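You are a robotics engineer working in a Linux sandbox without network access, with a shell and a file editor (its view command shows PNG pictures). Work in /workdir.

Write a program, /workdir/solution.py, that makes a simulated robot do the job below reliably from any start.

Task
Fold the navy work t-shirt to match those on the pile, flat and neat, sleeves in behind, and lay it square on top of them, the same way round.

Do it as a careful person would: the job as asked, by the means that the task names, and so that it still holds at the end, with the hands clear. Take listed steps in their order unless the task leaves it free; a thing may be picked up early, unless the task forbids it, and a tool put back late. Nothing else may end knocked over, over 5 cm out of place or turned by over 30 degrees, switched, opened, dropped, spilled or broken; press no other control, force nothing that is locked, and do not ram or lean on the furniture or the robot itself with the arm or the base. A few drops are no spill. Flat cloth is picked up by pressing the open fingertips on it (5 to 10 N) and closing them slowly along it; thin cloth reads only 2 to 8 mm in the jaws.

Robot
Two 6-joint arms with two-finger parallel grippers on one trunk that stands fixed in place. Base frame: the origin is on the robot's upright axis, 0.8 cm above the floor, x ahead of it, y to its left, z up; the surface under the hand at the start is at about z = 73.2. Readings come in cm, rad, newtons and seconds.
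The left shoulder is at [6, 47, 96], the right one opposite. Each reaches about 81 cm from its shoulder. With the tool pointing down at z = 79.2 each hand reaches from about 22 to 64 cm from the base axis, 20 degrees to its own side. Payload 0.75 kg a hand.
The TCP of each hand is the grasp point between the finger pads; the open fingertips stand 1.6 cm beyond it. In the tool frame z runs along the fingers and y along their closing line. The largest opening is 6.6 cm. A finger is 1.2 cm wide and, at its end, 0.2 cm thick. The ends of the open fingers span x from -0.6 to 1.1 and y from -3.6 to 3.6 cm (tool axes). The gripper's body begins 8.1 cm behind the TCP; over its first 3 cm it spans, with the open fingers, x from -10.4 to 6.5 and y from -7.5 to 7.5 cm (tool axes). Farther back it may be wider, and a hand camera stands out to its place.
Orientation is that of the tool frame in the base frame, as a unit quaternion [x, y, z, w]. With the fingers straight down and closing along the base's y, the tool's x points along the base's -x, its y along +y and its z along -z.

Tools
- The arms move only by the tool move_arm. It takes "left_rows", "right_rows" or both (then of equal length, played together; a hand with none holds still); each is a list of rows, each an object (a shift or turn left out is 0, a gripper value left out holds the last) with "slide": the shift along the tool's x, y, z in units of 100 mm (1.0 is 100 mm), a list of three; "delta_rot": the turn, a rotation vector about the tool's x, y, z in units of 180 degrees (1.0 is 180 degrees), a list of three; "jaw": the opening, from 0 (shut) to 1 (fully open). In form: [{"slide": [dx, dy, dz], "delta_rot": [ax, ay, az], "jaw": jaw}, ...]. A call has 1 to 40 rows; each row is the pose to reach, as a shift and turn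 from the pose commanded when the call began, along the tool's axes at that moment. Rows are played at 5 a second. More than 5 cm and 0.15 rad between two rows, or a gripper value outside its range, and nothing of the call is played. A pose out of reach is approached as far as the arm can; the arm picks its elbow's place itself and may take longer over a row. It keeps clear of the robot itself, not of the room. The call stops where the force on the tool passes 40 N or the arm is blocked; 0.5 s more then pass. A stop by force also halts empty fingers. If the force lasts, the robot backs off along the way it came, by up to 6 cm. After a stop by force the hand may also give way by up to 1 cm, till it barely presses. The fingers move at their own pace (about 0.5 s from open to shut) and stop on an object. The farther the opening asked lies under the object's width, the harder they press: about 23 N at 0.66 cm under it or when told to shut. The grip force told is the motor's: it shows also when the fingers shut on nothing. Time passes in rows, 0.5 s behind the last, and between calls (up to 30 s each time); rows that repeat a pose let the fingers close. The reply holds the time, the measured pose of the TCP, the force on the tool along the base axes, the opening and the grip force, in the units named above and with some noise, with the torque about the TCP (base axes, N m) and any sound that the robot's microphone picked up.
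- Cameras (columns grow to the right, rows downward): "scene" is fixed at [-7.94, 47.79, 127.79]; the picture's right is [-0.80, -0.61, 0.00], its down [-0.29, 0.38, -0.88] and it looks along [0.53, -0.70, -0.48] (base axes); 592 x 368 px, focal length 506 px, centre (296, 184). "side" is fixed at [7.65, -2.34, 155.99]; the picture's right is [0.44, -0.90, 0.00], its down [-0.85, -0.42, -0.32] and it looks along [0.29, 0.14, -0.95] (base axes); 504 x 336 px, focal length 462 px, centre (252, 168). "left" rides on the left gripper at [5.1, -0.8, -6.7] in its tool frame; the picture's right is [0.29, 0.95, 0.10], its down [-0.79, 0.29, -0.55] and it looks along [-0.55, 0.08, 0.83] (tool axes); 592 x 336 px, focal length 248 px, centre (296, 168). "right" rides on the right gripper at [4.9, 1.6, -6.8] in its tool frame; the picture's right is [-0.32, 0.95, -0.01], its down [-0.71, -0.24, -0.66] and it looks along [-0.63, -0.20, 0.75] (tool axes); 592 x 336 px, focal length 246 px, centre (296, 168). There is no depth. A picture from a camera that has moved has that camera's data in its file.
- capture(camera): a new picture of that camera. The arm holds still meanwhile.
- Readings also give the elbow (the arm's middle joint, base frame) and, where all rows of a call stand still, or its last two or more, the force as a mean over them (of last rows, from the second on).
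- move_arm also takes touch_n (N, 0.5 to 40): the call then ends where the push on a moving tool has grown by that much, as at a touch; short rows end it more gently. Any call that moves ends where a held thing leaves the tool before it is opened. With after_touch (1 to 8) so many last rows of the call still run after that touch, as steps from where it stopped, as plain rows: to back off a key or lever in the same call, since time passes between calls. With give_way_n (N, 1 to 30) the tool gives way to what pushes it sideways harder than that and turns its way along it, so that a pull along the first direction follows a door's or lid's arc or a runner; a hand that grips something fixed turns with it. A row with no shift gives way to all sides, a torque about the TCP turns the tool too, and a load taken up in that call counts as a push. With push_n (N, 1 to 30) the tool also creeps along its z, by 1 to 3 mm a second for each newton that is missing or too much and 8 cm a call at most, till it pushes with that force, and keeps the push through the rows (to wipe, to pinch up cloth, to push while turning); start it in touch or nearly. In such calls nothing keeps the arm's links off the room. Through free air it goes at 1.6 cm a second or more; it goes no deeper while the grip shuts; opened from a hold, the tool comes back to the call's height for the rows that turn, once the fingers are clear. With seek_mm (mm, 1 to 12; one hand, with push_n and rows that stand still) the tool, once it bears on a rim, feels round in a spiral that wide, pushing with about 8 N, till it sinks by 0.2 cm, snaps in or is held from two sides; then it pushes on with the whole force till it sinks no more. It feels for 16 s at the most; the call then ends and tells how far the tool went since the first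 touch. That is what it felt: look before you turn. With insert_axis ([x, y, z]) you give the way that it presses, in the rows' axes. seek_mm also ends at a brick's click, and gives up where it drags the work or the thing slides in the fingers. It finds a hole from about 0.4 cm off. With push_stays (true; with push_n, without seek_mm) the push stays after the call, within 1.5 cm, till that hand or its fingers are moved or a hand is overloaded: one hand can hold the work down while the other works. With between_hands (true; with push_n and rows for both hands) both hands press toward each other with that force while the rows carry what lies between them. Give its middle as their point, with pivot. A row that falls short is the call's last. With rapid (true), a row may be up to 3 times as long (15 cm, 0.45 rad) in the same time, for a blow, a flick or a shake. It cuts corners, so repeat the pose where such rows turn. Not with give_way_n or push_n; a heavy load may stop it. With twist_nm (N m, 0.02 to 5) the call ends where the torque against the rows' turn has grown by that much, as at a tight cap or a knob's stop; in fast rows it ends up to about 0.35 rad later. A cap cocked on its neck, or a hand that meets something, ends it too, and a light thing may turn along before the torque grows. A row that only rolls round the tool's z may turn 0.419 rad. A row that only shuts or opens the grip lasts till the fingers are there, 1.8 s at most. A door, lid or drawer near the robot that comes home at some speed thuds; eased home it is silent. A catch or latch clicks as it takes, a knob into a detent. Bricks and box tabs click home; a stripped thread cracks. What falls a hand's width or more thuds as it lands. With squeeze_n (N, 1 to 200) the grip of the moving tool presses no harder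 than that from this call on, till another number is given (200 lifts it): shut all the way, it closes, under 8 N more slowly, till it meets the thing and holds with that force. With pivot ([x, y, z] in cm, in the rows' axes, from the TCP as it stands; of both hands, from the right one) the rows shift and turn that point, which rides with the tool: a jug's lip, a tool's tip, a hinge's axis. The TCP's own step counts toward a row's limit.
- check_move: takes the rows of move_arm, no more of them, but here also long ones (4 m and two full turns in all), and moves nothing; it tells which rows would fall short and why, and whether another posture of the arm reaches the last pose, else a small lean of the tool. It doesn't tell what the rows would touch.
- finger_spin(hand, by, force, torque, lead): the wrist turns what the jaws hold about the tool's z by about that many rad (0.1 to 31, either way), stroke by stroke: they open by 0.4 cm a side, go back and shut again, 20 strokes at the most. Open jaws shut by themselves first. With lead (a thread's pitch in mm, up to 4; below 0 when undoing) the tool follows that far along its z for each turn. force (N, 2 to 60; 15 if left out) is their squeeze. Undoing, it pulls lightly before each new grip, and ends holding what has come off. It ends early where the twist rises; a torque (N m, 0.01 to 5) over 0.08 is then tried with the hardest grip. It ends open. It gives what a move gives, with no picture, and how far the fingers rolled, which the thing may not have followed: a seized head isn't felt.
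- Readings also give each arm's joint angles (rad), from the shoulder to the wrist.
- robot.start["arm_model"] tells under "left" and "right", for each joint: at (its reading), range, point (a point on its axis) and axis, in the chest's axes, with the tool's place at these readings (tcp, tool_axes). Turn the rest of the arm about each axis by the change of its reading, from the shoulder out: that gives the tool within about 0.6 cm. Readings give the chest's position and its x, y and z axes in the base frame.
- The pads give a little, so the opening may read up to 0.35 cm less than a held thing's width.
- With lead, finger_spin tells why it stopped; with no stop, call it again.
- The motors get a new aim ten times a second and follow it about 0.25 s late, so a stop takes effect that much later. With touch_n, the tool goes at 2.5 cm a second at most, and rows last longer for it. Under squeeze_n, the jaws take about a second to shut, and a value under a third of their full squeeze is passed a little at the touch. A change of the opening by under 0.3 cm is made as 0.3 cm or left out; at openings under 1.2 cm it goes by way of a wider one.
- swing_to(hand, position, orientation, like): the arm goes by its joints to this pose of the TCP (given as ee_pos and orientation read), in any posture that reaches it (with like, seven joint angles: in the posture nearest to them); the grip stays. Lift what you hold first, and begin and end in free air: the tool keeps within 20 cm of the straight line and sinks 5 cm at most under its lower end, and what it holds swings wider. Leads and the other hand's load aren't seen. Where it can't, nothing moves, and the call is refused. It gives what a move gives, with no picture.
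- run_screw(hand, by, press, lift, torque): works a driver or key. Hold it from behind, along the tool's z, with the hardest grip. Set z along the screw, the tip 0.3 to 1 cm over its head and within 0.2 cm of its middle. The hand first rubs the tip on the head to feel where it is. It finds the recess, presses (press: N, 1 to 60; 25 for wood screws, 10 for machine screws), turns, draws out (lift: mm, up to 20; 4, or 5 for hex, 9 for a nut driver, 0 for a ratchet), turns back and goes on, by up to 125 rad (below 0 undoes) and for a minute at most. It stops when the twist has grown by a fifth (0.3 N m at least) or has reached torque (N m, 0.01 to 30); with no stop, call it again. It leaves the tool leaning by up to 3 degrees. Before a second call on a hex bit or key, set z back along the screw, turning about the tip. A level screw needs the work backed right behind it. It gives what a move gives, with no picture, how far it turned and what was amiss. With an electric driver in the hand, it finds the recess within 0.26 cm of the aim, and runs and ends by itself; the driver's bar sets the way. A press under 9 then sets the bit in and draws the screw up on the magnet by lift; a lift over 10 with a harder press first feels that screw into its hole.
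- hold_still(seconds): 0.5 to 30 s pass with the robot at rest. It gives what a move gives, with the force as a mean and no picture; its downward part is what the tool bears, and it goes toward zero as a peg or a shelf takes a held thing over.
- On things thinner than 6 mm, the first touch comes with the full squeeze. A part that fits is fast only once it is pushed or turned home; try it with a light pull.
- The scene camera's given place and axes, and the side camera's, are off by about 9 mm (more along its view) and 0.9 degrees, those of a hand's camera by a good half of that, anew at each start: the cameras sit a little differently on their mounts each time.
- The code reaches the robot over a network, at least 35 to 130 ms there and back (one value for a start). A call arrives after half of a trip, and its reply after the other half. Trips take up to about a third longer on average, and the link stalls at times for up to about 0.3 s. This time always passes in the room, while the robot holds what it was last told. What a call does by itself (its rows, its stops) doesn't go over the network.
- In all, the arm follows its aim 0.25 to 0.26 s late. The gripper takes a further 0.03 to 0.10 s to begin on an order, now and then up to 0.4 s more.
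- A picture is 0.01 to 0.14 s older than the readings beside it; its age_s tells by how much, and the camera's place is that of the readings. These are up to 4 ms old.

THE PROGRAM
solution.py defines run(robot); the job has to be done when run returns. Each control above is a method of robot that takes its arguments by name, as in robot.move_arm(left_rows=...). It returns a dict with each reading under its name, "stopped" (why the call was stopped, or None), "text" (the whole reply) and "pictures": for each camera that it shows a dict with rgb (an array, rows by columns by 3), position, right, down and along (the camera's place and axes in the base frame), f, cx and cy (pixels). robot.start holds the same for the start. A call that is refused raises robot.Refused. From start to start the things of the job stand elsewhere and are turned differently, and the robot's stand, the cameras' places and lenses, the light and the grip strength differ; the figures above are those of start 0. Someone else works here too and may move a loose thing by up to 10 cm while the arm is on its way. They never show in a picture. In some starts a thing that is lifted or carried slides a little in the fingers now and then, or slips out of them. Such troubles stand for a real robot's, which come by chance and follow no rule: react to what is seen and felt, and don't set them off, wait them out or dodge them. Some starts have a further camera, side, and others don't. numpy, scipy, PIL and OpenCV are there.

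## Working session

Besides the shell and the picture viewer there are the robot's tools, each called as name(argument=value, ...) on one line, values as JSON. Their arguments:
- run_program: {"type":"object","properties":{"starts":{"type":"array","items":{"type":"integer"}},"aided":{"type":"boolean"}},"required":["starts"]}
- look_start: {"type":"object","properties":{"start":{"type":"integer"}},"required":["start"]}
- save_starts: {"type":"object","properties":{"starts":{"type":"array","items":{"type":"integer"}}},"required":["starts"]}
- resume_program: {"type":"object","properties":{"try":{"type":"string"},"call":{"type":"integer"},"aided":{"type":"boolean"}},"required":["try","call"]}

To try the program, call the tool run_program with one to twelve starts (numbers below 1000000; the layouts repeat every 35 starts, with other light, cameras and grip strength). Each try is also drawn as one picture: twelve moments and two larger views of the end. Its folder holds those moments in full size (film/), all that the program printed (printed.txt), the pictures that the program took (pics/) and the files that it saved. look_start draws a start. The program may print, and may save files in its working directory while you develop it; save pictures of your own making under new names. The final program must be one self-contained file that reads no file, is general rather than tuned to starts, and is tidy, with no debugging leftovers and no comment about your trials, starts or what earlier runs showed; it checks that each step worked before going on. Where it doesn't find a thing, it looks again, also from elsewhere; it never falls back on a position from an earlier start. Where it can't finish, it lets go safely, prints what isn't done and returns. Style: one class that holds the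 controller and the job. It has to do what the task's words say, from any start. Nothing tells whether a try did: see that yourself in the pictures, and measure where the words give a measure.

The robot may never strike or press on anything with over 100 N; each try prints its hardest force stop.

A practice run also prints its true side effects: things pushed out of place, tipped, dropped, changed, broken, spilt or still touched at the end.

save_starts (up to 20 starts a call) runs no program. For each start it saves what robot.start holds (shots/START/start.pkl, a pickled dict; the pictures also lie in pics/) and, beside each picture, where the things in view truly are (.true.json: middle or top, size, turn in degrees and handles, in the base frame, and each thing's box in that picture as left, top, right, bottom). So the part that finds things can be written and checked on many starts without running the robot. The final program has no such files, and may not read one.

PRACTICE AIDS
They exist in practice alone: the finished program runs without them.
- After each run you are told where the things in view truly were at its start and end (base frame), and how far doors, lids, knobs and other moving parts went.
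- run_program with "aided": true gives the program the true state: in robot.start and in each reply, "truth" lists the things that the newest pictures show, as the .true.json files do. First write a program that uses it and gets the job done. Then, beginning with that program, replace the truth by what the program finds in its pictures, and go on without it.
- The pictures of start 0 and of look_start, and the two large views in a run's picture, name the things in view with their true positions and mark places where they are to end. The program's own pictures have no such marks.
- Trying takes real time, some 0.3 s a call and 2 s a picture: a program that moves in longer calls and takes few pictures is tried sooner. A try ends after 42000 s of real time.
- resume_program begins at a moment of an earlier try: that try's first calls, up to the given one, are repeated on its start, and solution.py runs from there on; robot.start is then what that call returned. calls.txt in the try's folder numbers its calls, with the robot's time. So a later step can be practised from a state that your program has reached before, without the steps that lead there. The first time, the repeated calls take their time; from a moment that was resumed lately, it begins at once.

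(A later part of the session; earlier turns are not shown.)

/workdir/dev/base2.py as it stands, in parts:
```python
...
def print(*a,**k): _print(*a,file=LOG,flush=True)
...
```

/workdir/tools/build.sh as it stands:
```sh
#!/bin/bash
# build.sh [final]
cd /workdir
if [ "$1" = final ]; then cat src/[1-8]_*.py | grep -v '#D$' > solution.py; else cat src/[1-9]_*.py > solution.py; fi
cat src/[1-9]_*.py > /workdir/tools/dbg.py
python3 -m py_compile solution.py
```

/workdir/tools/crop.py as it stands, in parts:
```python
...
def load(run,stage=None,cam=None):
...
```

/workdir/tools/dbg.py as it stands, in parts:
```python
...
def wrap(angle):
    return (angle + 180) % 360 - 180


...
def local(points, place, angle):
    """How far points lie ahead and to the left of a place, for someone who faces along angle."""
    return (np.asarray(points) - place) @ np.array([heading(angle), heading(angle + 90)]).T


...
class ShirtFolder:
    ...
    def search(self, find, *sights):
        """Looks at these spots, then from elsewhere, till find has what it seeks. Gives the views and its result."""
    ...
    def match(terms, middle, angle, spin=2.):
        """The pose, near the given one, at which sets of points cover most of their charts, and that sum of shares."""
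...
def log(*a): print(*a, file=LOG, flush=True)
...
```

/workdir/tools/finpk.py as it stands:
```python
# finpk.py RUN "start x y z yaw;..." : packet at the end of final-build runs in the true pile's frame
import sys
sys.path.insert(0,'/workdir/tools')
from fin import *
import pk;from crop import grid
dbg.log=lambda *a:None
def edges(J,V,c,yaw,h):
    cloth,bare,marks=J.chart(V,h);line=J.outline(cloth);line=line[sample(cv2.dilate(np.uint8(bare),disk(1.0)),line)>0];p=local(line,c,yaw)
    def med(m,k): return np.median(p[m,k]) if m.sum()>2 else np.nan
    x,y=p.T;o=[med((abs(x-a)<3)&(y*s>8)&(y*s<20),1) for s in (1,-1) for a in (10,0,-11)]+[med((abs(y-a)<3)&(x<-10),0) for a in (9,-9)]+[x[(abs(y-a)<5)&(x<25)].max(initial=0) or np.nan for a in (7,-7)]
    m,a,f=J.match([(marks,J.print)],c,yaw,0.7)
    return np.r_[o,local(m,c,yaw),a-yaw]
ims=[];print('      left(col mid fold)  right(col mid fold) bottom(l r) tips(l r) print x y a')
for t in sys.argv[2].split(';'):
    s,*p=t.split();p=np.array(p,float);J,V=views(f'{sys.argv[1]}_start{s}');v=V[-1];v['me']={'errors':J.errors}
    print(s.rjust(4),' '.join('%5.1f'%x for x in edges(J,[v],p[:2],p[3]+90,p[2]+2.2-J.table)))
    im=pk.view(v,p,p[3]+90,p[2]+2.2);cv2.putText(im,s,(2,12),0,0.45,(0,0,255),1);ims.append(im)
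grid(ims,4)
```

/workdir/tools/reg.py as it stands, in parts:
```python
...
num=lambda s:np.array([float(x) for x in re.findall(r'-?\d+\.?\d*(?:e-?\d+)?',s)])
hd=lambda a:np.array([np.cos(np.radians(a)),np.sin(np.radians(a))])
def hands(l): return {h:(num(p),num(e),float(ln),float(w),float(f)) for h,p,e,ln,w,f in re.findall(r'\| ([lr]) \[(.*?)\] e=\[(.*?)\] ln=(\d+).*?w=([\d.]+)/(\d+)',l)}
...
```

View /workdir/view/a.png

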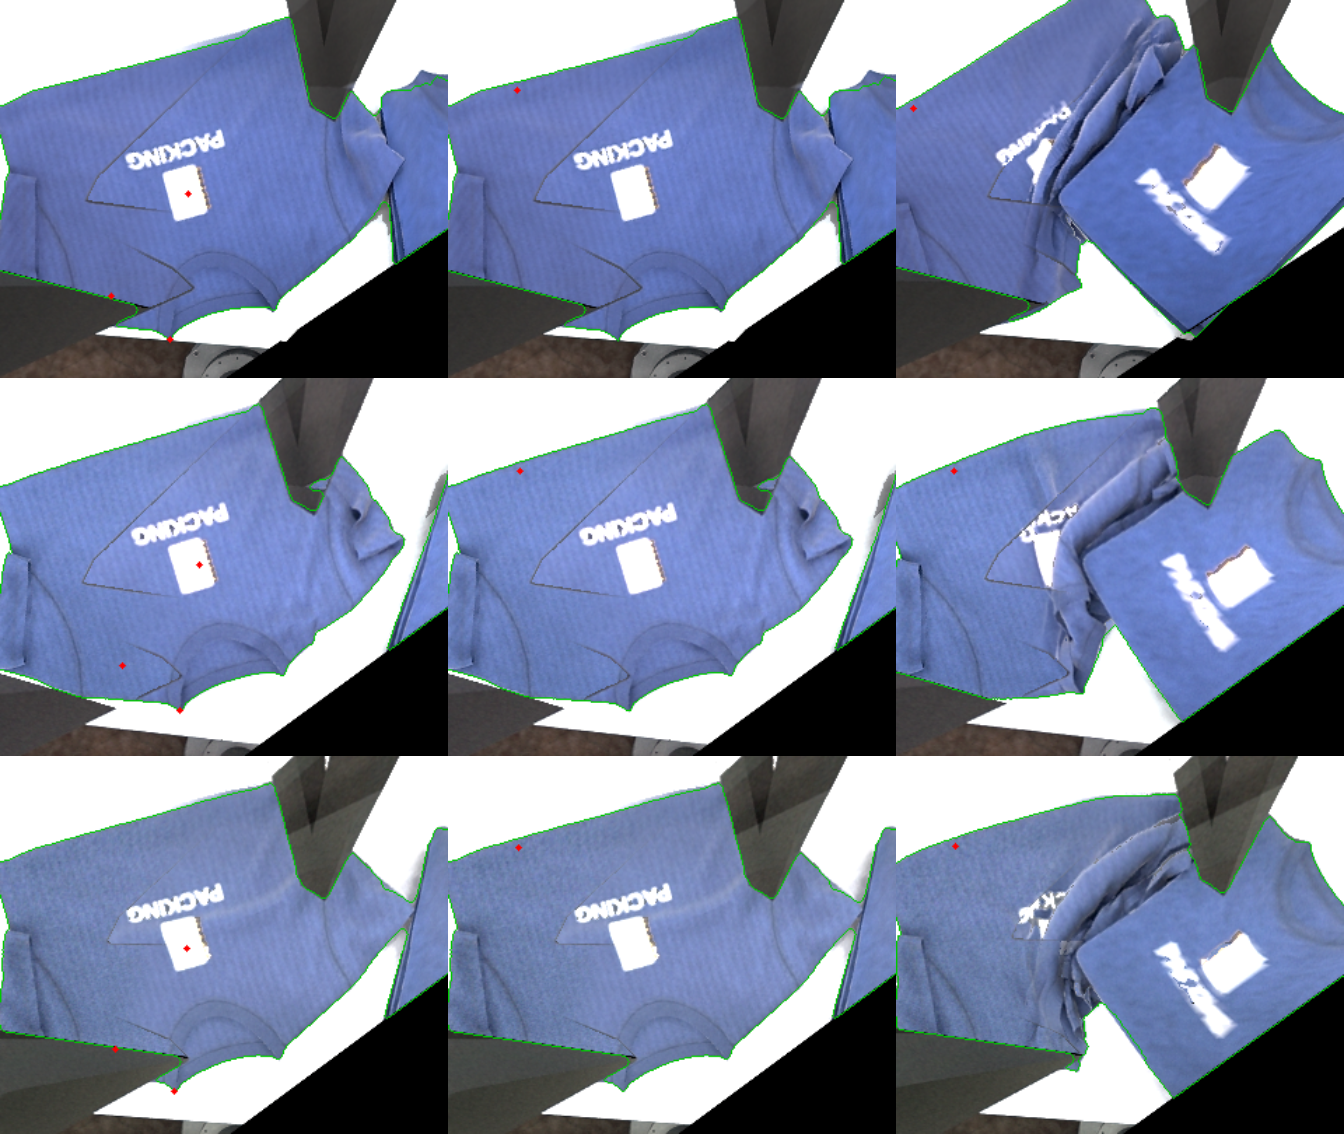

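```bash
cd /workdir; tools/build.sh final && awk 'length>120' solution.py | wc -l; grep -n "var(\| log(\|#D\|spy\|truth\|self.mark\|self.dots\|self.show\|self.keep\|self.rep(\|self.note" solution.py; wc -l solution.py
```

```text
0
1048 solution.py
```

run_program(starts=[422,423,424,425,426,427,428,429,430,431,432,433])

```text
start 422: the program ran to its end; ended at 233 s after 142 calls; force stops 0; side effects: none; picture: runs/067_start422/film.png
truly, at the start (base frame, cm): navy work t-shirt middle [41.9, 16.7, 75.0], its own corners (two of the hem, then the upper outer ends) [[26.9, 3.9, 73.4], [29.0, 33.5, 73.7], [52.0, 38.8, 73.7], [41.6, -2.4, 75.7]], the middle of its top edge [55.4, 18.5, 74.1], 32% lying open
truly, at the end (base frame, cm): navy work t-shirt middle [53.8, -36.7, 78.3], its own corners (two of the hem, then the upper outer ends) [[63.9, -34.8, 77.8], [65.4, -42.5, 78.7], [61.1, -33.9, 79.3], [63.7, -40.9, 77.3]], the middle of its top edge [73.3, -36.2, 76.9], 29% lying open; folded work t-shirt middle [54.3, -37.0, 76.2], turned -87.0 degrees; folded work t-shirt middle [55.4, -37.9, 74.1], turned -90.0 degrees

start 423: the program ran to its end; ended at 248 s after 147 calls; force stops 0; side effects: none; picture: runs/067_start423/film.png
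truly, at the start (base frame, cm): navy work t-shirt middle [35.2, 6.4, 75.3], its own corners (two of the hem, then the upper outer ends) [[22.8, -8.9, 73.8], [19.6, 20.6, 74.0], [41.2, 29.9, 74.0], [38.4, -12.5, 76.0]], the middle of its top edge [48.3, 10.5, 74.4], 32% lying open; folded work t-shirt middle [49.1, -37.3, 76.5], turned -84.0 degrees; folded work t-shirt middle [49.8, -37.9, 74.5], turned -86.0 degrees
truly, at the end (base frame, cm): navy work t-shirt middle [46.2, -36.8, 78.8], its own corners (two of the hem, then the upper outer ends) [[58.0, -34.3, 78.1], [58.2, -37.8, 78.3], [54.3, -33.6, 78.5], [54.7, -42.4, 77.6]], the middle of its top edge [64.5, -33.9, 77.7], 28% lying open; folded work t-shirt middle [47.8, -36.1, 76.5], turned -83.0 degrees; folded work t-shirt middle [48.9, -36.6, 74.5], turned -84.0 degrees

start 424: the program ran to its end; ended at 250 s after 144 calls; force stops 0; side effects: none; picture: runs/067_start424/film.png
truly, at the start (base frame, cm): navy work t-shirt middle [46.4, 0.4, 75.1], its own corners (two of the hem, then the upper outer ends) [[29.6, -10.0, 73.6], [36.2, 19.0, 73.8], [59.7, 20.6, 73.9], [43.2, -18.4, 75.8]], the middle of its top edge [60.1, 0.1, 74.2], 32% lying open
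truly, at the end (base frame, cm): navy work t-shirt middle [47.5, -46.9, 78.5], its own corners (two of the hem, then the upper outer ends) [[58.5, -43.6, 77.5], [62.5, -50.7, 78.3], [56.2, -43.4, 78.4], [53.7, -51.8, 77.4]], the middle of its top edge [65.4, -42.0, 77.5], 29% lying open; folded work t-shirt middle [48.7, -46.4, 76.3], turned -81.0 degrees; folded work t-shirt middle [49.8, -46.8, 74.3], turned -83.0 degrees

start 425: the program ran to its end; ended at 261 s after 153 calls; force stops 0; side effects: none; picture: runs/067_start425/film.png
truly, at the start (base frame, cm): navy work t-shirt middle [47.8, 12.5, 75.6], its own corners (two of the hem, then the upper outer ends) [[32.1, 0.7, 74.0], [36.1, 30.1, 74.3], [59.4, 33.8, 74.3], [46.3, -6.5, 76.3]], the middle of its top edge [61.5, 13.4, 74.7], 31% lying open
truly, at the end (base frame, cm): navy work t-shirt middle [56.3, -33.8, 78.9], its own corners (two of the hem, then the upper outer ends) [[67.5, -32.1, 78.3], [65.4, -39.4, 79.1], [62.6, -29.8, 79.8], [67.5, -39.1, 78.5]], the middle of its top edge [73.6, -37.7, 77.9], 29% lying open; folded work t-shirt middle [57.3, -34.4, 76.8], turned -97.0 degrees; folded work t-shirt middle [58.3, -35.6, 74.7], turned -99.0 degrees

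start 426: the program ran to its end; ended at 288 s after 161 calls; force stops 0; side effects: none; picture: runs/067_start426/film.png
truly, at the start (base frame, cm): navy work t-shirt middle [44.9, 1.3, 75.6], its own corners (two of the hem, then the upper outer ends) [[29.5, -11.0, 74.1], [32.6, 18.5, 74.4], [55.7, 23.0, 74.4], [44.0, -17.8, 76.3]], the middle of its top edge [58.5, 2.6, 74.8], 32% lying open
truly, at the end (base frame, cm): navy work t-shirt middle [47.3, -39.9, 78.9], its own corners (two of the hem, then the upper outer ends) [[55.6, -34.1, 78.4], [59.3, -40.4, 78.0], [53.3, -35.7, 78.8], [54.3, -44.3, 77.9]], the middle of its top edge [64.2, -35.5, 78.0], 28% lying open; folded work t-shirt middle [49.1, -39.7, 76.9], turned -77.0 degrees; folded work t-shirt middle [49.3, -40.5, 74.8], turned -78.0 degrees

start 427: the program ran to its end; ended at 257 s after 143 calls; force stops 0; side effects: none; picture: runs/067_start427/film.png
truly, at the start (base frame, cm): navy work t-shirt middle [35.0, -2.2, 76.3], its own corners (two of the hem, then the upper outer ends) [[19.8, -14.7, 74.8], [22.4, 14.9, 75.0], [45.5, 19.7, 75.0], [34.4, -21.2, 77.0]], the middle of its top edge [48.6, -0.6, 75.4], 32% lying open
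truly, at the end (base frame, cm): navy work t-shirt middle [41.9, -49.1, 79.7], its own corners (two of the hem, then the upper outer ends) [[53.3, -45.6, 79.2], [54.5, -51.1, 78.7], [50.9, -48.4, 79.0], [50.1, -53.1, 78.6]], the middle of its top edge [60.1, -48.3, 78.7], 29% lying open; folded work t-shirt middle [43.4, -48.5, 77.5], turned -87.0 degrees; folded work t-shirt middle [43.8, -48.6, 75.5], turned -89.0 degrees; punch comb middle [57.1, 57.8, 78.1], turned -97.0 degrees; punch comb middle [57.7, 62.6, 78.2], turned -97.0 degrees

start 428: the program ran to its end; ended at 252 s after 144 calls; force stops 0; side effects: none; picture: runs/067_start428/film.png
truly, at the start (base frame, cm): navy work t-shirt middle [42.5, -7.3, 76.1], its own corners (two of the hem, then the upper outer ends) [[26.3, -18.4, 74.6], [31.5, 10.8, 74.8], [54.9, 13.5, 74.8], [40.2, -26.3, 76.8]], the middle of its top edge [56.2, -7.0, 75.2], 32% lying open
truly, at the end (base frame, cm): navy work t-shirt middle [49.3, -48.6, 79.4], its own corners (two of the hem, then the upper outer ends) [[62.3, -41.5, 78.7], [64.4, -49.1, 78.5], [54.9, -45.9, 79.0], [54.9, -53.8, 78.6]], the middle of its top edge [66.2, -44.6, 78.5], 28% lying open; folded work t-shirt middle [50.5, -46.4, 77.3], turned -81.0 degrees; folded work t-shirt middle [51.5, -47.4, 75.3], turned -81.0 degrees; punch comb middle [57.7, 57.9, 78.0], turned -96.0 degrees; punch comb middle [58.2, 62.7, 78.1], turned -96.0 degrees

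start 429: the program ran to its end; ended at 240 s after 146 calls; force stops 0; side effects: none; picture: runs/067_start429/film.png
truly, at the start (base frame, cm): navy work t-shirt middle [41.7, 12.8, 76.2], its own corners (two of the hem, then the upper outer ends) [[34.5, -5.5, 74.6], [22.4, 21.6, 74.9], [40.2, 37.0, 74.9], [50.4, -4.1, 76.9]], the middle of its top edge [52.8, 20.8, 75.3], 32% lying open; folded work t-shirt middle [52.0, -32.7, 77.4], turned -82.0 degrees; folded work t-shirt middle [52.5, -33.0, 75.3], turned -84.0 degrees; punch comb middle [43.8, 74.7, 78.0], turned -86.0 degrees
truly, at the end (base frame, cm): navy work t-shirt middle [49.9, -32.8, 79.5], its own corners (two of the hem, then the upper outer ends) [[61.2, -29.9, 78.5], [66.3, -37.2, 78.5], [57.8, -31.8, 80.5], [57.5, -36.4, 78.5]], the middle of its top edge [66.9, -29.2, 78.5], 28% lying open; folded work t-shirt middle [52.0, -31.8, 77.4], turned -80.0 degrees; folded work t-shirt middle [52.5, -32.1, 75.3], turned -83.0 degrees

start 430: the program ran to its end; ended at 241 s after 144 calls; force stops 0; side effects: none; picture: runs/067_start430/film.png
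truly, at the start (base frame, cm): navy work t-shirt middle [38.0, 1.0, 76.1], its own corners (two of the hem, then the upper outer ends) [[20.6, -8.1, 74.5], [29.1, 20.3, 74.8], [52.7, 20.4, 74.8], [33.6, -17.5, 76.8]], the middle of its top edge [51.6, -0.2, 75.2], 31% lying open; folded work t-shirt middle [43.2, -44.3, 77.3], turned -94.0 degrees; folded work t-shirt middle [43.7, -45.5, 75.3], turned -96.0 degrees
truly, at the end (base frame, cm): navy work t-shirt middle [42.1, -46.1, 79.5], its own corners (two of the hem, then the upper outer ends) [[50.9, -48.7, 78.8], [52.9, -51.6, 80.3], [52.0, -47.9, 80.2], [52.8, -52.4, 78.4]], the middle of its top edge [61.7, -47.9, 78.3], 29% lying open; folded work t-shirt middle [43.1, -46.3, 77.3], turned -95.0 degrees; folded work t-shirt middle [43.4, -47.4, 75.3], turned -96.0 degrees; punch comb middle [47.7, 62.3, 77.9], turned -91.0 degrees; punch comb middle [47.8, 67.1, 78.0], turned -91.0 degrees; punch comb middle [47.8, 71.9, 78.0], turned -91.0 degrees

start 431: the program ran to its end; ended at 227 s after 140 calls; force stops 0; side effects: none; picture: runs/067_start431/film.png
truly, at the start (base frame, cm): navy work t-shirt middle [52.1, 7.8, 76.5], its own corners (two of the hem, then the upper outer ends) [[40.1, -7.8, 75.0], [36.1, 21.6, 75.2], [57.6, 31.4, 75.2], [55.8, -10.9, 77.2]], the middle of its top edge [65.1, 12.3, 75.6], 32% lying open
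truly, at the end (base frame, cm): navy work t-shirt middle [61.0, -37.0, 79.9], its own corners (two of the hem, then the upper outer ends) [[70.8, -36.9, 79.2], [72.9, -43.3, 78.9], [69.0, -35.7, 79.6], [69.4, -43.4, 78.9]], the middle of its top edge [80.1, -39.4, 78.9], 29% lying open; folded work t-shirt middle [61.8, -37.2, 77.7], turned -94.0 degrees; folded work t-shirt middle [62.7, -38.4, 75.7], turned -96.0 degrees

start 432: the program ran to its end; ended at 261 s after 150 calls; force stops 0; side effects: none; picture: runs/067_start432/film.png
truly, at the start (base frame, cm): navy work t-shirt middle [46.3, 5.7, 75.5], its own corners (two of the hem, then the upper outer ends) [[37.0, -11.6, 74.0], [28.3, 16.7, 74.2], [47.8, 29.9, 74.2], [53.0, -12.2, 76.2]], the middle of its top edge [58.4, 12.3, 74.6], 32% lying open
truly, at the end (base frame, cm): navy work t-shirt middle [47.9, -39.9, 78.9], its own corners (two of the hem, then the upper outer ends) [[55.6, -36.7, 78.6], [62.5, -39.2, 78.5], [57.0, -34.7, 78.3], [57.1, -41.5, 77.8]], the middle of its top edge [64.4, -31.5, 77.9], 29% lying open; folded work t-shirt middle [49.9, -39.8, 76.7], turned -64.0 degrees; folded work t-shirt middle [50.4, -41.2, 74.7], turned -66.0 degrees; punch comb middle [49.7, 69.0, 77.3], turned -86.0 degrees

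start 433: the program ran to its end; ended at 240 s after 151 calls; force stops 0; side effects: none; picture: runs/067_start433/film.png
truly, at the start (base frame, cm): navy work t-shirt middle [49.2, 9.1, 74.8], its own corners (two of the hem, then the upper outer ends) [[35.7, -5.3, 73.2], [34.6, 24.4, 73.5], [56.9, 32.1, 73.5], [51.0, -9.9, 75.5]], the middle of its top edge [62.5, 12.3, 73.9], 32% lying open
truly, at the end (base frame, cm): navy work t-shirt middle [57.4, -32.2, 78.1], its own corners (two of the hem, then the upper outer ends) [[66.6, -31.9, 77.5], [69.9, -37.6, 77.6], [67.2, -30.6, 78.2], [63.4, -38.6, 77.1]], the middle of its top edge [77.0, -33.6, 77.1], 30% lying open; folded work t-shirt middle [58.9, -32.5, 76.0], turned -97.0 degrees; folded work t-shirt middle [59.2, -33.5, 74.0], turned -99.0 degrees
```

save_starts(starts=[422,423,424,425,426,427,428,429,430,431,432,433])

```text
shots/422: start.pkl, pics/000_scene.true.json, pics/000_right.true.json, pics/000_left.true.json, pics/000_side.true.json
shots/423: start.pkl, pics/000_scene.true.json, pics/000_right.true.json, pics/000_left.true.json, pics/000_side.true.json
shots/424: start.pkl, pics/000_scene.true.json, pics/000_right.true.json, pics/000_left.true.json, pics/000_side.true.json
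shots/425: start.pkl, pics/000_scene.true.json, pics/000_right.true.json, pics/000_left.true.json, pics/000_side.true.json
shots/426: start.pkl, pics/000_scene.true.json, pics/000_right.true.json, pics/000_left.true.json, pics/000_side.true.json
shots/427: start.pkl, pics/000_scene.true.json, pics/000_right.true.json, pics/000_left.true.json, pics/000_side.true.json
shots/428: start.pkl, pics/000_scene.true.json, pics/000_right.true.json, pics/000_left.true.json, pics/000_side.true.json
shots/429: start.pkl, pics/000_scene.true.json, pics/000_right.true.json, pics/000_left.true.json, pics/000_side.true.json
shots/430: start.pkl, pics/000_scene.true.json, pics/000_right.true.json, pics/000_left.true.json, pics/000_side.true.json
shots/431: start.pkl, pics/000_scene.true.json, pics/000_right.true.json, pics/000_left.true.json, pics/000_side.true.json
shots/432: start.pkl, pics/000_scene.true.json, pics/000_right.true.json, pics/000_left.true.json, pics/000_side.true.json
shots/433: start.pkl, pics/000_scene.true.json, pics/000_right.true.json, pics/000_left.true.json, pics/000_side.true.json
```

```bash
cd /workdir; cp solution.py old/final_067.py; python3 tools/finpk.py 067 "422 54.3 -37 76.2 -87;423 47.8 -36.1 76.5 -83;424 48.7 -46.4 76.3 -81;425 57.3 -34.4 76.8 -97;426 49.1 -39.7 76.9 -77;427 43.4 -48.5 77.5 -87;428 50.5 -46.4 77.3 -81;429 52 -31.8 77.4 -80;430 43.1 -46.3 77.3 -95;431 61.8 -37.2 77.7 -94;432 49.9 -39.8 76.7 -64;433 58.9 -32.5 76 -97"
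```

```text
      left(col mid fold)  right(col mid fold) bottom(l r) tips(l r) print x y a
 422  13.9   nan  13.4 -13.9 -13.4 -13.5 -16.8 -17.1  17.8  18.3   4.4   1.1  -3.1
 423   nan   nan  12.6 -14.3 -14.4 -14.8 -18.0 -18.3  17.5  17.6   0.5  -0.1   1.8
 424   nan  13.2  12.7 -14.9 -14.0 -14.1 -18.1 -16.9  17.3  19.7   1.6   0.6   4.3
 425  15.1  14.1  12.7 -14.6 -14.3 -13.6 -18.2 -18.3  17.8  18.1   2.3   1.1  -0.6
 426   nan  13.7  14.1 -14.0 -13.9 -13.7   nan -19.0   nan  16.4   0.4   0.6  -1.6
 427   nan  13.1  13.0 -14.8 -14.2 -14.1 -18.5 -18.2  17.0  17.2   1.2  -0.4  -0.0
 428   nan  12.6  12.6 -14.6 -14.9 -15.9 -17.4 -17.0  16.8  17.6  -0.0  -1.0   8.7
 429  13.8   nan  13.1 -14.5 -13.9 -14.6 -18.6 -18.6  15.7  15.2  -0.3   0.1   1.4
 430  14.6  14.4  13.0 -13.6 -13.3 -13.4 -18.0 -18.5  17.8  18.4   3.1   1.6  -2.0
 431  14.3  14.4  13.7 -13.6 -13.5 -13.4 -18.2 -18.3  17.3  17.8   2.8   1.6  -0.3
 432   nan  13.5  13.1 -14.9 -14.3 -14.3   nan -18.7  15.5  17.0   1.2   0.7   2.8
 433  14.4  13.6  13.0 -14.8 -14.5 -14.1 -19.0 -18.5  18.1  18.5   2.8   0.6  -0.3
```

View /workdir/view/a.png

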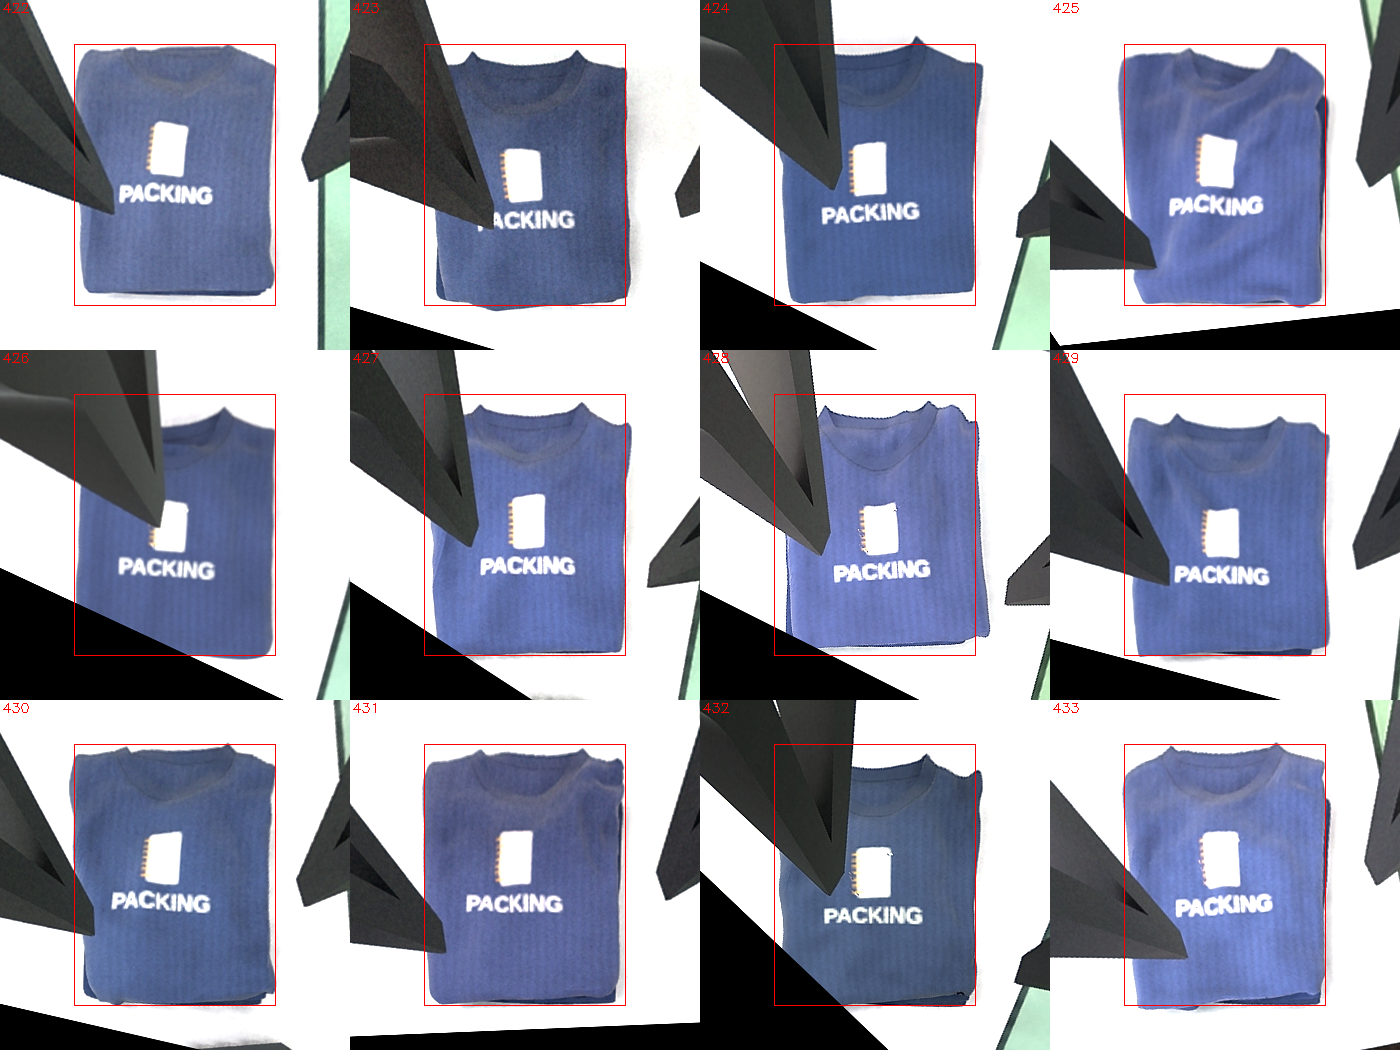

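```bash
cd /workdir && cat tools/tru.py | head -30; python3 - <<'E'
import json
j=json.load(open('/workdir/shots/429/pics/000_right.true.json'));print(j)
E
python3 tools/tru.py 057 058 061 066 | tail -3
```

```text
# tru.py RUN: the packet's true corners and neck in the top pile shirt's frame
import sys,re,glob,json,numpy as np
np.set_printoptions(precision=1,suppress=True,linewidth=200)
R=[]
for r in sys.argv[1:]:
  for f in sorted(glob.glob(f'/workdir/runs/{r}_start*/log.txt'),key=lambda f:int(f.split('start')[1][:-8])):
    t=open(f).read()
    if '=== check' not in t: continue
    L=[l for l in t.split('\n') if l.startswith('truth c')]
    if not L: continue
    l=L[-1];g=lambda k:np.array(json.loads(re.search(' '+k+r'=(\S+)',l)[1]))
    m=re.search(r'pile (\[.*\]) (\S+) low (\S+) (\S+) \S+ (\S+)',l);p=np.array(json.loads(m[1]));a=np.radians(float(m[2]));M=np.array([[np.cos(a),-np.sin(a)],[np.sin(a),np.cos(a)]])
    loc=lambda q:(q[...,:2]-p[:2])@M
    c=loc(g('corners'));c=c[np.argsort(np.arctan2(c[:,1],c[:,0])%(2*np.pi))]
    row=np.r_[c.ravel(),loc(g('neck')),loc(g('centre')),g('top_z')-p[2],loc(g('own_corners')[:2]).ravel()];R.append(row)
    print('%4s'%f.split('start')[1][:-8],' '.join('%5.1f'%x for x in row))
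print('      topL        botL        botR        topR        neck        centre      top   hemR        hemL')
for n,x in(('med',np.median(R,0)),('std',np.std(R,0))):print('%4s'%n,' '.join('%5.1f'%v for v in x))
{'time_s': 0.0, 'things': [{'name': 'navy work t-shirt', 'centre': [41.7, 12.8, 76.2], 'corners': [[57.0, 5.4, 75.6], [38.0, 38.5, 74.6], [22.4, 21.6, 74.9], [44.8, -8.4, 75.3]], 'top_z': 81.2, 'own_corners': [[34.5, -5.5, 74.6], [22.4, 21.6, 74.9], [40.2, 37.0, 74.9], [50.4, -4.1, 76.9]], 'lies_open': 0.32, 'neck': [52.8, 20.8, 75.3], 'box': [312, 0, 592, 173]}, {'name': 'folded work t-shirt', 'centre': [52.0, -32.7, 77.4], 'size': [28.6, 37.2, 2.0], 'yaw': -82.0, 'tilt': 0, 'foot_top_z': [76.4, 78.3], 'box': [61, 110, 315, 281]}, {'name': 'folded work t-shirt', 'centre': [52.5, -33.0, 75.3], 'size': [28.6, 37.2, 2.0], 'yaw': -84.0, 'tilt': 0, 'foot_top_z': [74.1, 76.6], 'box': [64, 104, 302, 226]}, {'name': 'punch comb', 'centre': [43.8, 74.7, 78.0], 'size': [2.4, 1.6, 4.5], 'yaw': -86.0, 'tilt': 0, 'foot_top_z': [75.7, 80.2]}]}
      topL        botL        botR        topR        neck        centre      top   hemR        hemL
 med  16.1  13.9 -17.3  12.4 -16.7 -13.0  15.4 -14.1  17.4   0.3  -0.9  -0.0   4.7  10.0   2.4  11.5  -4.2
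 std   1.2   0.9   1.4   1.2   0.8   1.1   1.0   1.0   1.4   1.5   1.0   0.6   0.3   3.4   1.8   2.0   1.8
```

```bash
cd /workdir && python3 tools/tru.py 057 058 061 066 | head -n -3 > /tmp/tru.txt; python3 - <<'E'
import numpy as np
R=np.loadtxt('/tmp/tru.txt');s=R[:,0].astype(int)
top=np.max([R[:,1],R[:,7],R[:,9]+1],0);bot=np.minimum(R[:,3],R[:,5])-0.2;L=np.maximum(R[:,2],R[:,4]+.5)+.1;Rt=np.minimum(R[:,6]-.3,R[:,8])-.1
for n,x in(('top',top),('bot',bot),('left',L),('right',Rt),('len',top-bot),('wid',L-Rt),('neck',R[:,10])):print(n,np.percentile(x,(0,5,25,50,75,95,100)).round(1))
for n,(a,b) in (('A',(35.1,27.)),('B',(37.2,28.6))):
    f={'top':abs(top-a/2),'bot':abs(bot+a/2),'L':abs(L-b/2),'R':abs(Rt+b/2),'len':abs(top-bot-a),'wid':abs(L-Rt-b)}
    print(n,len(s),np.all([v<=2.5 for v in f.values()],0).sum(),{k:s[v>2.5].tolist() for k,v in f.items()})
E
```

```text
top [15.5 16.6 17.6 18.4 19.  20.  21.3]
bot [-21.2 -19.8 -18.7 -17.8 -17.  -16.2 -15.8]
left [12.7 12.8 13.7 14.2 14.9 15.6 16.3]
right [-16.3 -16.  -15.1 -14.6 -13.8 -12.7 -12.5]
len [32.8 34.4 35.7 36.4 37.1 37.7 38.1]
wid [25.2 27.  28.2 28.8 29.3 30.3 30.4]
neck [-6.  -2.  -0.4  0.2  1.   2.2  3. ]
A 46 31 {'top': [319, 333, 335], 'bot': [316], 'L': [326], 'R': [332, 281], 'len': [335, 341, 316], 'wid': [319, 324, 330, 346, 281, 304, 345, 412, 421]}
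B 46 37 {'top': [333, 304], 'bot': [336, 316], 'L': [], 'R': [], 'len': [323, 331, 347, 304], 'wid': [339, 417]}
```

```bash
cd /workdir && grep -A8 "^stroke" runs/066_start412/log.txt | head -9 | cut -c1-200; python3 - <<'E'
import re,glob,sys
sys.path.insert(0,'tools')
from dbg import *
R={}
for f in glob.glob('runs/05[78]_*/log.txt')+glob.glob('runs/06[126]_*/log.txt'):
    t=open(f).read();t=t.split('=== return')
    for k,part in enumerate(t):
      for b in part.split('\nstroke')[1:]:
        L=b.split('\n');M=[l for l in L if re.match(r'\[ *\d+ t=',l)];T=[l for l in L if l.startswith('truth pile')]
        if len(M)<2 or not T:continue
        yaw=float(L[0].rstrip(' ]').split()[-1])
        tip=np.array(re.search(r'r \[([^\]]*)\]',M[1])[1].split(),float);ln=int(re.search(r'ln=(\d+)',M[1])[1])
        m=re.search(r'pile \[(\S+), (\S+), \S+\] (\S+) low (\S+) (\S+) \S+ (\S+)',T[0])
        if not m or ln>2:continue
        v=np.array(m.groups(),float);face=round(wrap(yaw-v[2])/90)*90%360
        if abs(wrap(yaw-v[2]-face))>5:continue
        R.setdefault((k,face),[]).append([-local(tip[:2],v[:2],v[2]+face)[0],-local(tip[:2],v[3:5],v[5]+face)[0],tip[2]])
for k in sorted(R):print(k,len(R[k]),np.median(R[k],0),np.std(R[k],0))
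E
```

```text
stroke (array([ 46.55, -43.83]), np.float64(-10.670396241999295)) (array([ 52.52, -30.91]), np.float64(-41.434638684699756)) [ 37.9  -56.28  79.33  38.72 -37.19  48.57]
[ 778 t=124.7 #103] | r [ 37.2 -59.6 1.6] e=[-0.1 0.2 -0.1] ln=0 F=[0 0 1] w=6.59/0
[ 848 t=128.2 #104] | r [ 38.3 -37.5 1.2] e=[-0.7 -0.7 -0.5] ln=0 F=[-3 -2 2] w=6.59/0
[ 880 t=129.8 #105] | r [ 35.8 -40.1 16.9] e=[-0.6 -0.2 -1.1] ln=0 F=[-1 0 -2] w=6.59/0
[ 916 t=131.6 #106] | r [ 39. -31.4 35.2] e=[-0.1 -0.3 -0.8] ln=10 F=[-4 -2 -2] w=6.59/0
pile [ 53.17 -30.41] -40.6 fit 1.17
truth pile [53.7, -30.6, 77.0] -39.0 low 53.0 -30.9 75.0 -41.0
cost 30
stroke (array([ 53.17, -30.41]), np.float64(-40.5631809748163)) (array([ 46.5, -22. ]), np.float64(-58.0)) [ 64.61 -47.72 139.44  52.22 -41.94 122.  ]
(0, 0) 1 [19.38 18.79  0.9 ] [0. 0. 0.]
(0, 90) 60 [15.18 14.47  1.1 ] [0.27 0.38 0.15]
(0, 180) 25 [19.72 18.91  0.2 ] [0.37 0.37 0.08]
(1, 0) 61 [19.38 19.29  0.7 ] [0.36 0.59 0.25]
(1, 90) 24 [15.44 14.66  0.3 ] [0.39 0.6  0.4 ]
(1, 270) 70 [15.28 15.8   0.3 ] [0.3  0.6  0.26]
```

```bash
cd /workdir; cat tools/reg.py | head -60; grep -A14 "^=== half" runs/066_start412/log.txt | cut -c1-330
```

```text
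import sys,re,glob,subprocess,os,json,numpy as np
np.set_printoptions(precision=2,suppress=True,linewidth=200)
num=lambda s:np.array([float(x) for x in re.findall(r'-?\d+\.?\d*(?:e-?\d+)?',s)])
hd=lambda a:np.array([np.cos(np.radians(a)),np.sin(np.radians(a))])
def hands(l): return {h:(num(p),num(e),float(ln),float(w),float(f)) for h,p,e,ln,w,f in re.findall(r'\| ([lr]) \[(.*?)\] e=\[(.*?)\] ln=(\d+).*?w=([\d.]+)/(\d+)',l)}
D=[];os.environ['FIRST']='1'
for r in sys.argv[1:]:
    c=f'/tmp/edges{r}.txt'
    if not os.path.exists(c): open(c,'w').write(subprocess.run(['python3','tools/edges.py',r],capture_output=True,text=True).stdout)
    for l in open(c):
        t=l.split()
        if not t[0].isdigit(): continue
        e=np.array(t[1:17],float); T=open(f'runs/{r}_start{t[0]}/log.txt').read(); L=T.split('\n')
        while any(l.startswith('TIGHT') for l in L):
            i=[l.startswith('TIGHT') for l in L].index(True); del L[i-2:i+1]
        if e[6]<-23 or '=== lay' in T.split('=== half')[0]: continue
        f={}
        sp=num([l for l in L if l.startswith('span')][-1]); f['len']=sp[0]; ax=f['axis']=sp[2]; f['dlen']=sp[1]-sp[0]
        s=[l for l in L if l.startswith('shoulder: print')][-1]; n=num(s); pm=n[:2]; f['ax-print']=ax-n[2]; f['notip']=float(len(n)<5)
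        n=num([l for l in L if l.startswith('shoulder: tip')][-1]); f['ax-tip']=ax-n[2]; sh=n[3:5]
        fe=[num(l) for l in L if l.startswith('fold end')]; wa=fe[-1][2:]
        f['moved']=(fe[-1][2:]-fe[0][2:])@hd(ax+90); f['printoff']=(sh-pm)@hd(ax+90)
        f['ax-fold']=ax+90-np.degrees(np.arctan2(*(fe[-1][:2]-wa)[::-1]))
        I=[i for i,l in enumerate(L) if l.startswith('PINCH sides')]
        R=[hands(L[i-2])['r'] for i in I if 'right' in L[i]][-1]; Lf=hands(L[I[-1]-2])['l']
        f['latR']=(R[0][:2]-sh)@hd(ax+90); f['latL']=(Lf[0][:2]-wa)@hd(ax+90); f['alongL']=(Lf[0][:2]-wa)@hd(ax); f['leanR']=R[2]; f['leanL']=Lf[2]
        f['span']=np.linalg.norm(R[0][:2]-Lf[0][:2])
        H=[hands(l) for l in L[I[-1]:I[-1]+30] if l[:1]=='['][0]; f['wR']=H['r'][3]; f['wL']=H['l'][3]; f['dz']=H['l'][1][2]-H['r'][1][2]; f['taut']=np.linalg.norm(H['l'][0]-H['r'][0])-f['span']
        f['zR']=R[0][2]; f['zL']=Lf[0][2]
        p=num([l for l in L[:I[0]] if l.startswith('pile [')][-1]); f['px'],f['py'],f['pa']=p[:3]
        f['height']=num([l for l in L if l.startswith('table')][0])[1]
        f['size']=num([l for l in L if l.startswith('pile (')][-1].replace('float64',''))[4]
        for st in('spread','half'):
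            i=[i for i,l in enumerate(L) if l.startswith('PINCH '+st)][-1]; H=[hands(l) for l in L[i:i+5] if l[:1]=='['][0]; f[st+'L']=H['l'][3]; f[st+'R']=H['r'][3]
        tl=[l for l in L[I[-1]:I[-1]+30] if l.startswith('truth')][0]; Hh=[hands(l) for l in L[I[-1]:L.index(tl,I[-1])] if l[:1]=='['][-1]
        oc=num(tl.split('own_corners=')[1])[:12].reshape(4,3); nk=num(tl.split('neck=')[1])[:3]; ce=num(tl.split('centre=')[1])[:3]; o=Hh['l'][0].copy(); o[2]+=num([l for l in L if l.startswith('table')][0])[0]
        A=np.array([[*hd(p[2]),0],[*hd(p[2]+90),0],[0,0,1]]); ridge=A@(Hh['r'][0]-Hh['l'][0]); f['rx'],f['ry'],f['rz']=ridge
        if os.environ.get('T'):
          for nm,q in zip(('hemR','hemL','slL','slR','neck','cen'),[*oc,nk,ce]):
            for a,v in zip('xyz',A@(q-o)): f[nm+a]=v
        f['Lx']=(A@(o-[*p[:2],0]))[0]; f['Ly']=(A@(o-[*p[:2],0]))[1]
        y=dict(angle=e[12]-e[15],botL=e[6]-e[13]+e[15]*.16,botR=e[7]-e[13]-e[15]*.16,tips=np.nanmean(e[8:10])-e[13],leftC=e[0]-e[14]-e[15]*.17,leftM=e[1]-e[14],leftF=e[2]-e[14]+e[15]*.19,right=np.nanmean(e[3:6])-e[14],printy=e[11]-e[14])
        tl=[l for l in T.split('=== check')[1].split('\n') if l.startswith('truth c')][0]; pp=num(tl.split('pile ')[1]); cc=(num(tl.split(' corners=')[1])[:12].reshape(4,3)[:,:2]-pp[:2])@np.array([hd(pp[3]),hd(pp[3]+90)]).T; cc=cc[np.argsort(np.arctan2(cc[:,1],cc[:,0])%(2*np.pi))]
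        y=dict(angle=y['angle'],botL=y['botL'],botR=y['botR'],missL=cc[:2,0].mean(),missR=cc[2:,0].mean(),shear=cc[:2,0].mean()-cc[2:,0].mean()); f['errx'],f['erry'],f['erra']=e[13:16]
        f['out']=(f['px']-48)*.819+(f['py']+22)*.574; f['al']=(f['px']-48)*.574-(f['py']+22)*.819; f['drift']=2.4-(0.4*f['out'] if '052'<=r<='061' else 0); f['early']=float(r<'052')
        if 'DRIFT' in T: f['drift']=num(T.split('DRIFT')[1][:8])[0]
        y['missLb']=y['missL']-e[13]+e[15]*.24
        D.append((r,t[0],f,y))
K=list(D[0][2]);X=np.array([[d[2][k] for k in K] for d in D]);run=np.array([d[0] for d in D])
def dem(A):
    A=A.copy()
    if os.environ.get('POOL'): A-=np.nanmean(A,0)
    else:
      for r in set(run): A[run==r]-=np.nanmean(A[run==r],0)
    return np.nan_to_num(A)
Xd=dem(X); print(len(D),' '.join(f'{k} {m:.2f}±{s:.2f}' for k,m,s in zip(K,X.mean(0),Xd.std(0))))
for k in D[0][3]:
    y0=np.array([d[3][k] for d in D]);y=dem(y0);sel=[];o=f'{k} '+' '.join('%.1f'%np.nanmean(y0[run==r]) for r in sorted(set(run)))+f' sd {y.std():.2f}:'
    for _ in range(4):
        res=lambda s:(y-Xd[:,s]@np.linalg.lstsq(Xd[:,s],y,rcond=None)[0]).std()
=== half t=79.6 real=366 #69
[ 371 t=83.6 #70] | l [49. 30.3 30. ] e=[ 0.2 0.1 -2. ] ln=10 F=[ 1 -1 -2] w=6.59/0 | r [ 45.9 -23.8 30.1] e=[ 0.2 0. -1.9] ln=10 F=[ 3 2 -1] w=6.58/0
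[ 373 t=85.5 #73] | l [36.5 23.6 30.9] e=[ 0.2 -0. -1.1] ln=15 F=[ 4 -4 2] w=6.59/0 | r [ 33. -15.9 30.7] e=[ 0.2 0. -1.3] ln=15 F=[5 5 3] w=6.58/0
waist fit 2.00 [-0.15 -0.65]
truth centre=[39.6,5.2,71.6] corners=[[71.0,-19.9,74.7],[75.2,27.5,74.6],[25.3,34.7,65.0],[23.5,-25.6,68.2]] top_z=76.2 own_corners=[[70.7,-18.6,76.2],[75.2,27.5,74.6],[24.0,30.1,65.6],[22.2,-23.6,65.4]] lies_open=0.7 neck=[25.8,6.0,53.8] pile [47.1, -43.9, 77.0] -8.0 low 47.5 -45.3 75.0 -11.0
[ 376 t=88.0 #77] | l [43.5 26.3 10.8] e=[-0.2 0. -0.2] ln=0 F=[1 0 2] w=4.59/0 | r [ 40.5 -15.9 10.7] e=[-0.2 -0.1 -0.3] ln=0 F=[1 0 0] w=4.58/0
moved left 0 depth 0.6
moved right 0 depth 0.2
[ 377 t=89.4 #80] | l [43.4 26.3 1.7] e=[-0.3 0.1 -0.3] ln=0 F=[0 0 1] w=4.59/0 | r [ 40.4 -15.9 1.7] e=[-0.3 -0.1 -0.3] ln=0 F=[-1 2 1] w=4.58/0
[ 387 t=90.6 #81] | l [43.3 26.4 -0.3] e=[-0.7 0.1 -0.4] ln=0 F=[-2 2 4] w=4.59/0 | r [ 40.5 -15.8 0.3] e=[-0.4 -0.2 0.1] ln=0 F=[-4 -4 11] w=4.54/0
[ 398 t=91.4 #82] | l [43.4 26.3 -0.3] e=[-0.6 0.1 -0.1] ln=0 F=[-4 3 10] w=4.59/0
[ 443 t=94.0 #83] | l [43.6 26.2 -0.3] e=[-0.3 -0. -0.1] ln=0 F=[-2 0 9] w=0.35/22 | r [ 40.8 -15.7 0.3] e=[-0.1 -0. 0.1] ln=0 F=[-2 -2 10] w=0.34/22
[ 463 t=95.2 #84] | l [43.1 26.5 1.2] e=[-0.9 0.3 -1.6] ln=0 F=[ 2 -2 -3] w=0.34/22 | r [ 40.1 -16.2 1.4] e=[-0.7 -0.6 -1.8] ln=0 F=[ 0 2 -3] w=0.34/22
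[ 475 t=96.0 #85] | l [43. 26.6 1.2] e=[-0.9 0.3 -1.5] ln=0 F=[ 2 -1 -1] w=0.34/22
[ 487 t=96.8 #86] | l [43. 26.6 1.2] e=[-0.9 0.3 -1.5] ln=0 F=[ 2 -2 -2] w=0.34/22
```

```bash
cd /workdir && python3 - <<'E'
s=open('tools/reg.py').read()
a="        y['missLb']=y['missL']-e[13]+e[15]*.24\n"
b=a+"""        if os.environ.get('LEN'):
            Hf=T.split('=== half')[-1].split('=== sides')[0].split('\\n'); oc=num([l for l in Hf if l.startswith('truth')][0].split('own_corners=')[1])[:6].reshape(2,3)
            i=[i for i,l in enumerate(Hf) if l.startswith('PINCH')][0]; H=[hands(l) for l in Hf[:i] if l[:1]=='[' and len(hands(l))==2][-2]
            f['h2fL'],f['h2fR']=np.linalg.norm(oc[1,:2]-H['l'][0][:2]),np.linalg.norm(oc[0,:2]-H['r'][0][:2]); f['h2f']=(f['h2fL']+f['h2fR'])/2; f['hemx']=oc[:,0].mean();f['hemz']=oc[:,2].mean()-num([l for l in L if l.startswith('table')][0])[0]
            f['edge']=num([l for l in L if l.startswith('table')][0])[-1];f['tablerr']=num([l for l in L if l.startswith('table')][0])[0]-pp[2]+3
            S=[l for l in T.split('=== sides')[1].split('\\n') if l.startswith('truth')][0]; c0=num(S.split(' corners=')[1])[:12].reshape(4,3)[:,:2]@hd(14); n0=num(S.split('neck=')[1])[:2]; f['halflen']=np.sort(c0)[2:].mean()-n0@hd(14); f['sh-neck']=(sh-n0)@hd(14);f['sh-necky']=(sh-n0)@hd(104)
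            nk=(num(tl.split('neck=')[1])[:2]-pp[:2])@np.array([hd(pp[3]),hd(pp[3]+90)]).T
            y=dict(length=nk[0]+1-cc[1:3,0].mean(),piclen=np.nanmean(e[8:10])-np.nanmean(e[6:8]),neck=nk[0],tips=y['tips'],bot=cc[1:3,0].mean(),necky=nk[1],left=cc[:2,1].mean(),right=cc[2:,1].mean(),wid=cc[:2,1].mean()-cc[2:,1].mean(),top=num(tl.split('top_z=')[1])[0]-pp[2])
            for k in os.environ['LEN'].split(','):
                if k in f: y[k]=f.pop(k)
"""
open('tools/reg.py','w').write(s.replace(a,b))
E
tail -12 tools/reg.py; LEN=1 POOL=1 python3 tools/reg.py 052 057 058 061 062 066; LEN=halflen,len POOL=1 python3 tools/reg.py 052 057 058 061 062 066 | tail -2;  LEN=halflen,len,h2fL,h2fR,h2f POOL=1 python3 tools/reg.py 052 057 058 061 062 066 | tail -3
```

```text
    for k in D[0][3]:
        y=dem(np.array([d[3][k] for d in D]));b=np.linalg.lstsq(Xd[:,s],y,rcond=None)[0];r=(y-Xd[:,s]@b).std()
        print(k,'%.2f->%.2f'%(y.std(),r),b,'t',b/(r*np.sqrt(np.diag(np.linalg.inv(Xd[:,s].T@Xd[:,s])))))
if os.environ.get('P'):
    ks=os.environ['P'].split(',')
    print(ks)
    for d in sorted(D,key=lambda d:d[3]['angle']): print(d[0],d[1],'ang %.1f botL %.1f botR %.1f |'%(d[3]['angle'],d[3]['botL'],d[3]['botR']),*['%.1f'%d[2][k] for k in ks],'out %.1f'%((d[2]['px']-48)*.82+(d[2]['py']+22)*.57))
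if os.environ.get('C'):
    for c in os.environ['C'].split(','):
        v=Xd[:,K.index(c)] if c in K else dem(np.array([d[3][c] for d in D]))
        R=[(np.corrcoef(v,Xd[:,j])[0,1],K[j],np.polyfit(v,Xd[:,j],1)[0]) for j in range(len(K)) if Xd[:,j].std()>0]
        print('CORR',c,' '.join('%s %.2f(%.2f)'%(k,r,s) for r,k,s in sorted(R,key=lambda t:-abs(t[0]))[:22]))Traceback (most recent call last):
  File "/workdir/tools/reg.py", line 55, in <module>
    y=dict(length=nk[0]+1-cc[1:3,0].mean(),piclen=np.nanmean(e[8:10])-np.nanmean(e[6:8]),neck=nk[0],tips=y['tips'],bot=cc[1:3,0].mean(),necky=nk[1],left=cc[:2,1].mean(),right=cc[2:,1].mean(),wid=cc[:2,1].mean()-cc[2:,1].mean(),top=num(tl.split('top_z=')[1])[0]-pp[2])
                                                                                                         ~^^^^^^^^
KeyError: 'tips'
Traceback (most recent call last):
  File "/workdir/tools/reg.py", line 55, in <module>
    y=dict(length=nk[0]+1-cc[1:3,0].mean(),piclen=np.nanmean(e[8:10])-np.nanmean(e[6:8]),neck=nk[0],tips=y['tips'],bot=cc[1:3,0].mean(),necky=nk[1],left=cc[:2,1].mean(),right=cc[2:,1].mean(),wid=cc[:2,1].mean()-cc[2:,1].mean(),top=num(tl.split('top_z=')[1])[0]-pp[2])
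                                                                                                         ~^^^^^^^^
KeyError: 'tips'
Traceback (most recent call last):
  File "/workdir/tools/reg.py", line 55, in <module>
    y=dict(length=nk[0]+1-cc[1:3,0].mean(),piclen=np.nanmean(e[8:10])-np.nanmean(e[6:8]),neck=nk[0],tips=y['tips'],bot=cc[1:3,0].mean(),necky=nk[1],left=cc[:2,1].mean(),right=cc[2:,1].mean(),wid=cc[:2,1].mean()-cc[2:,1].mean(),top=num(tl.split('top_z=')[1])[0]-pp[2])
                                                                                                         ~^^^^^^^^
KeyError: 'tips'
```

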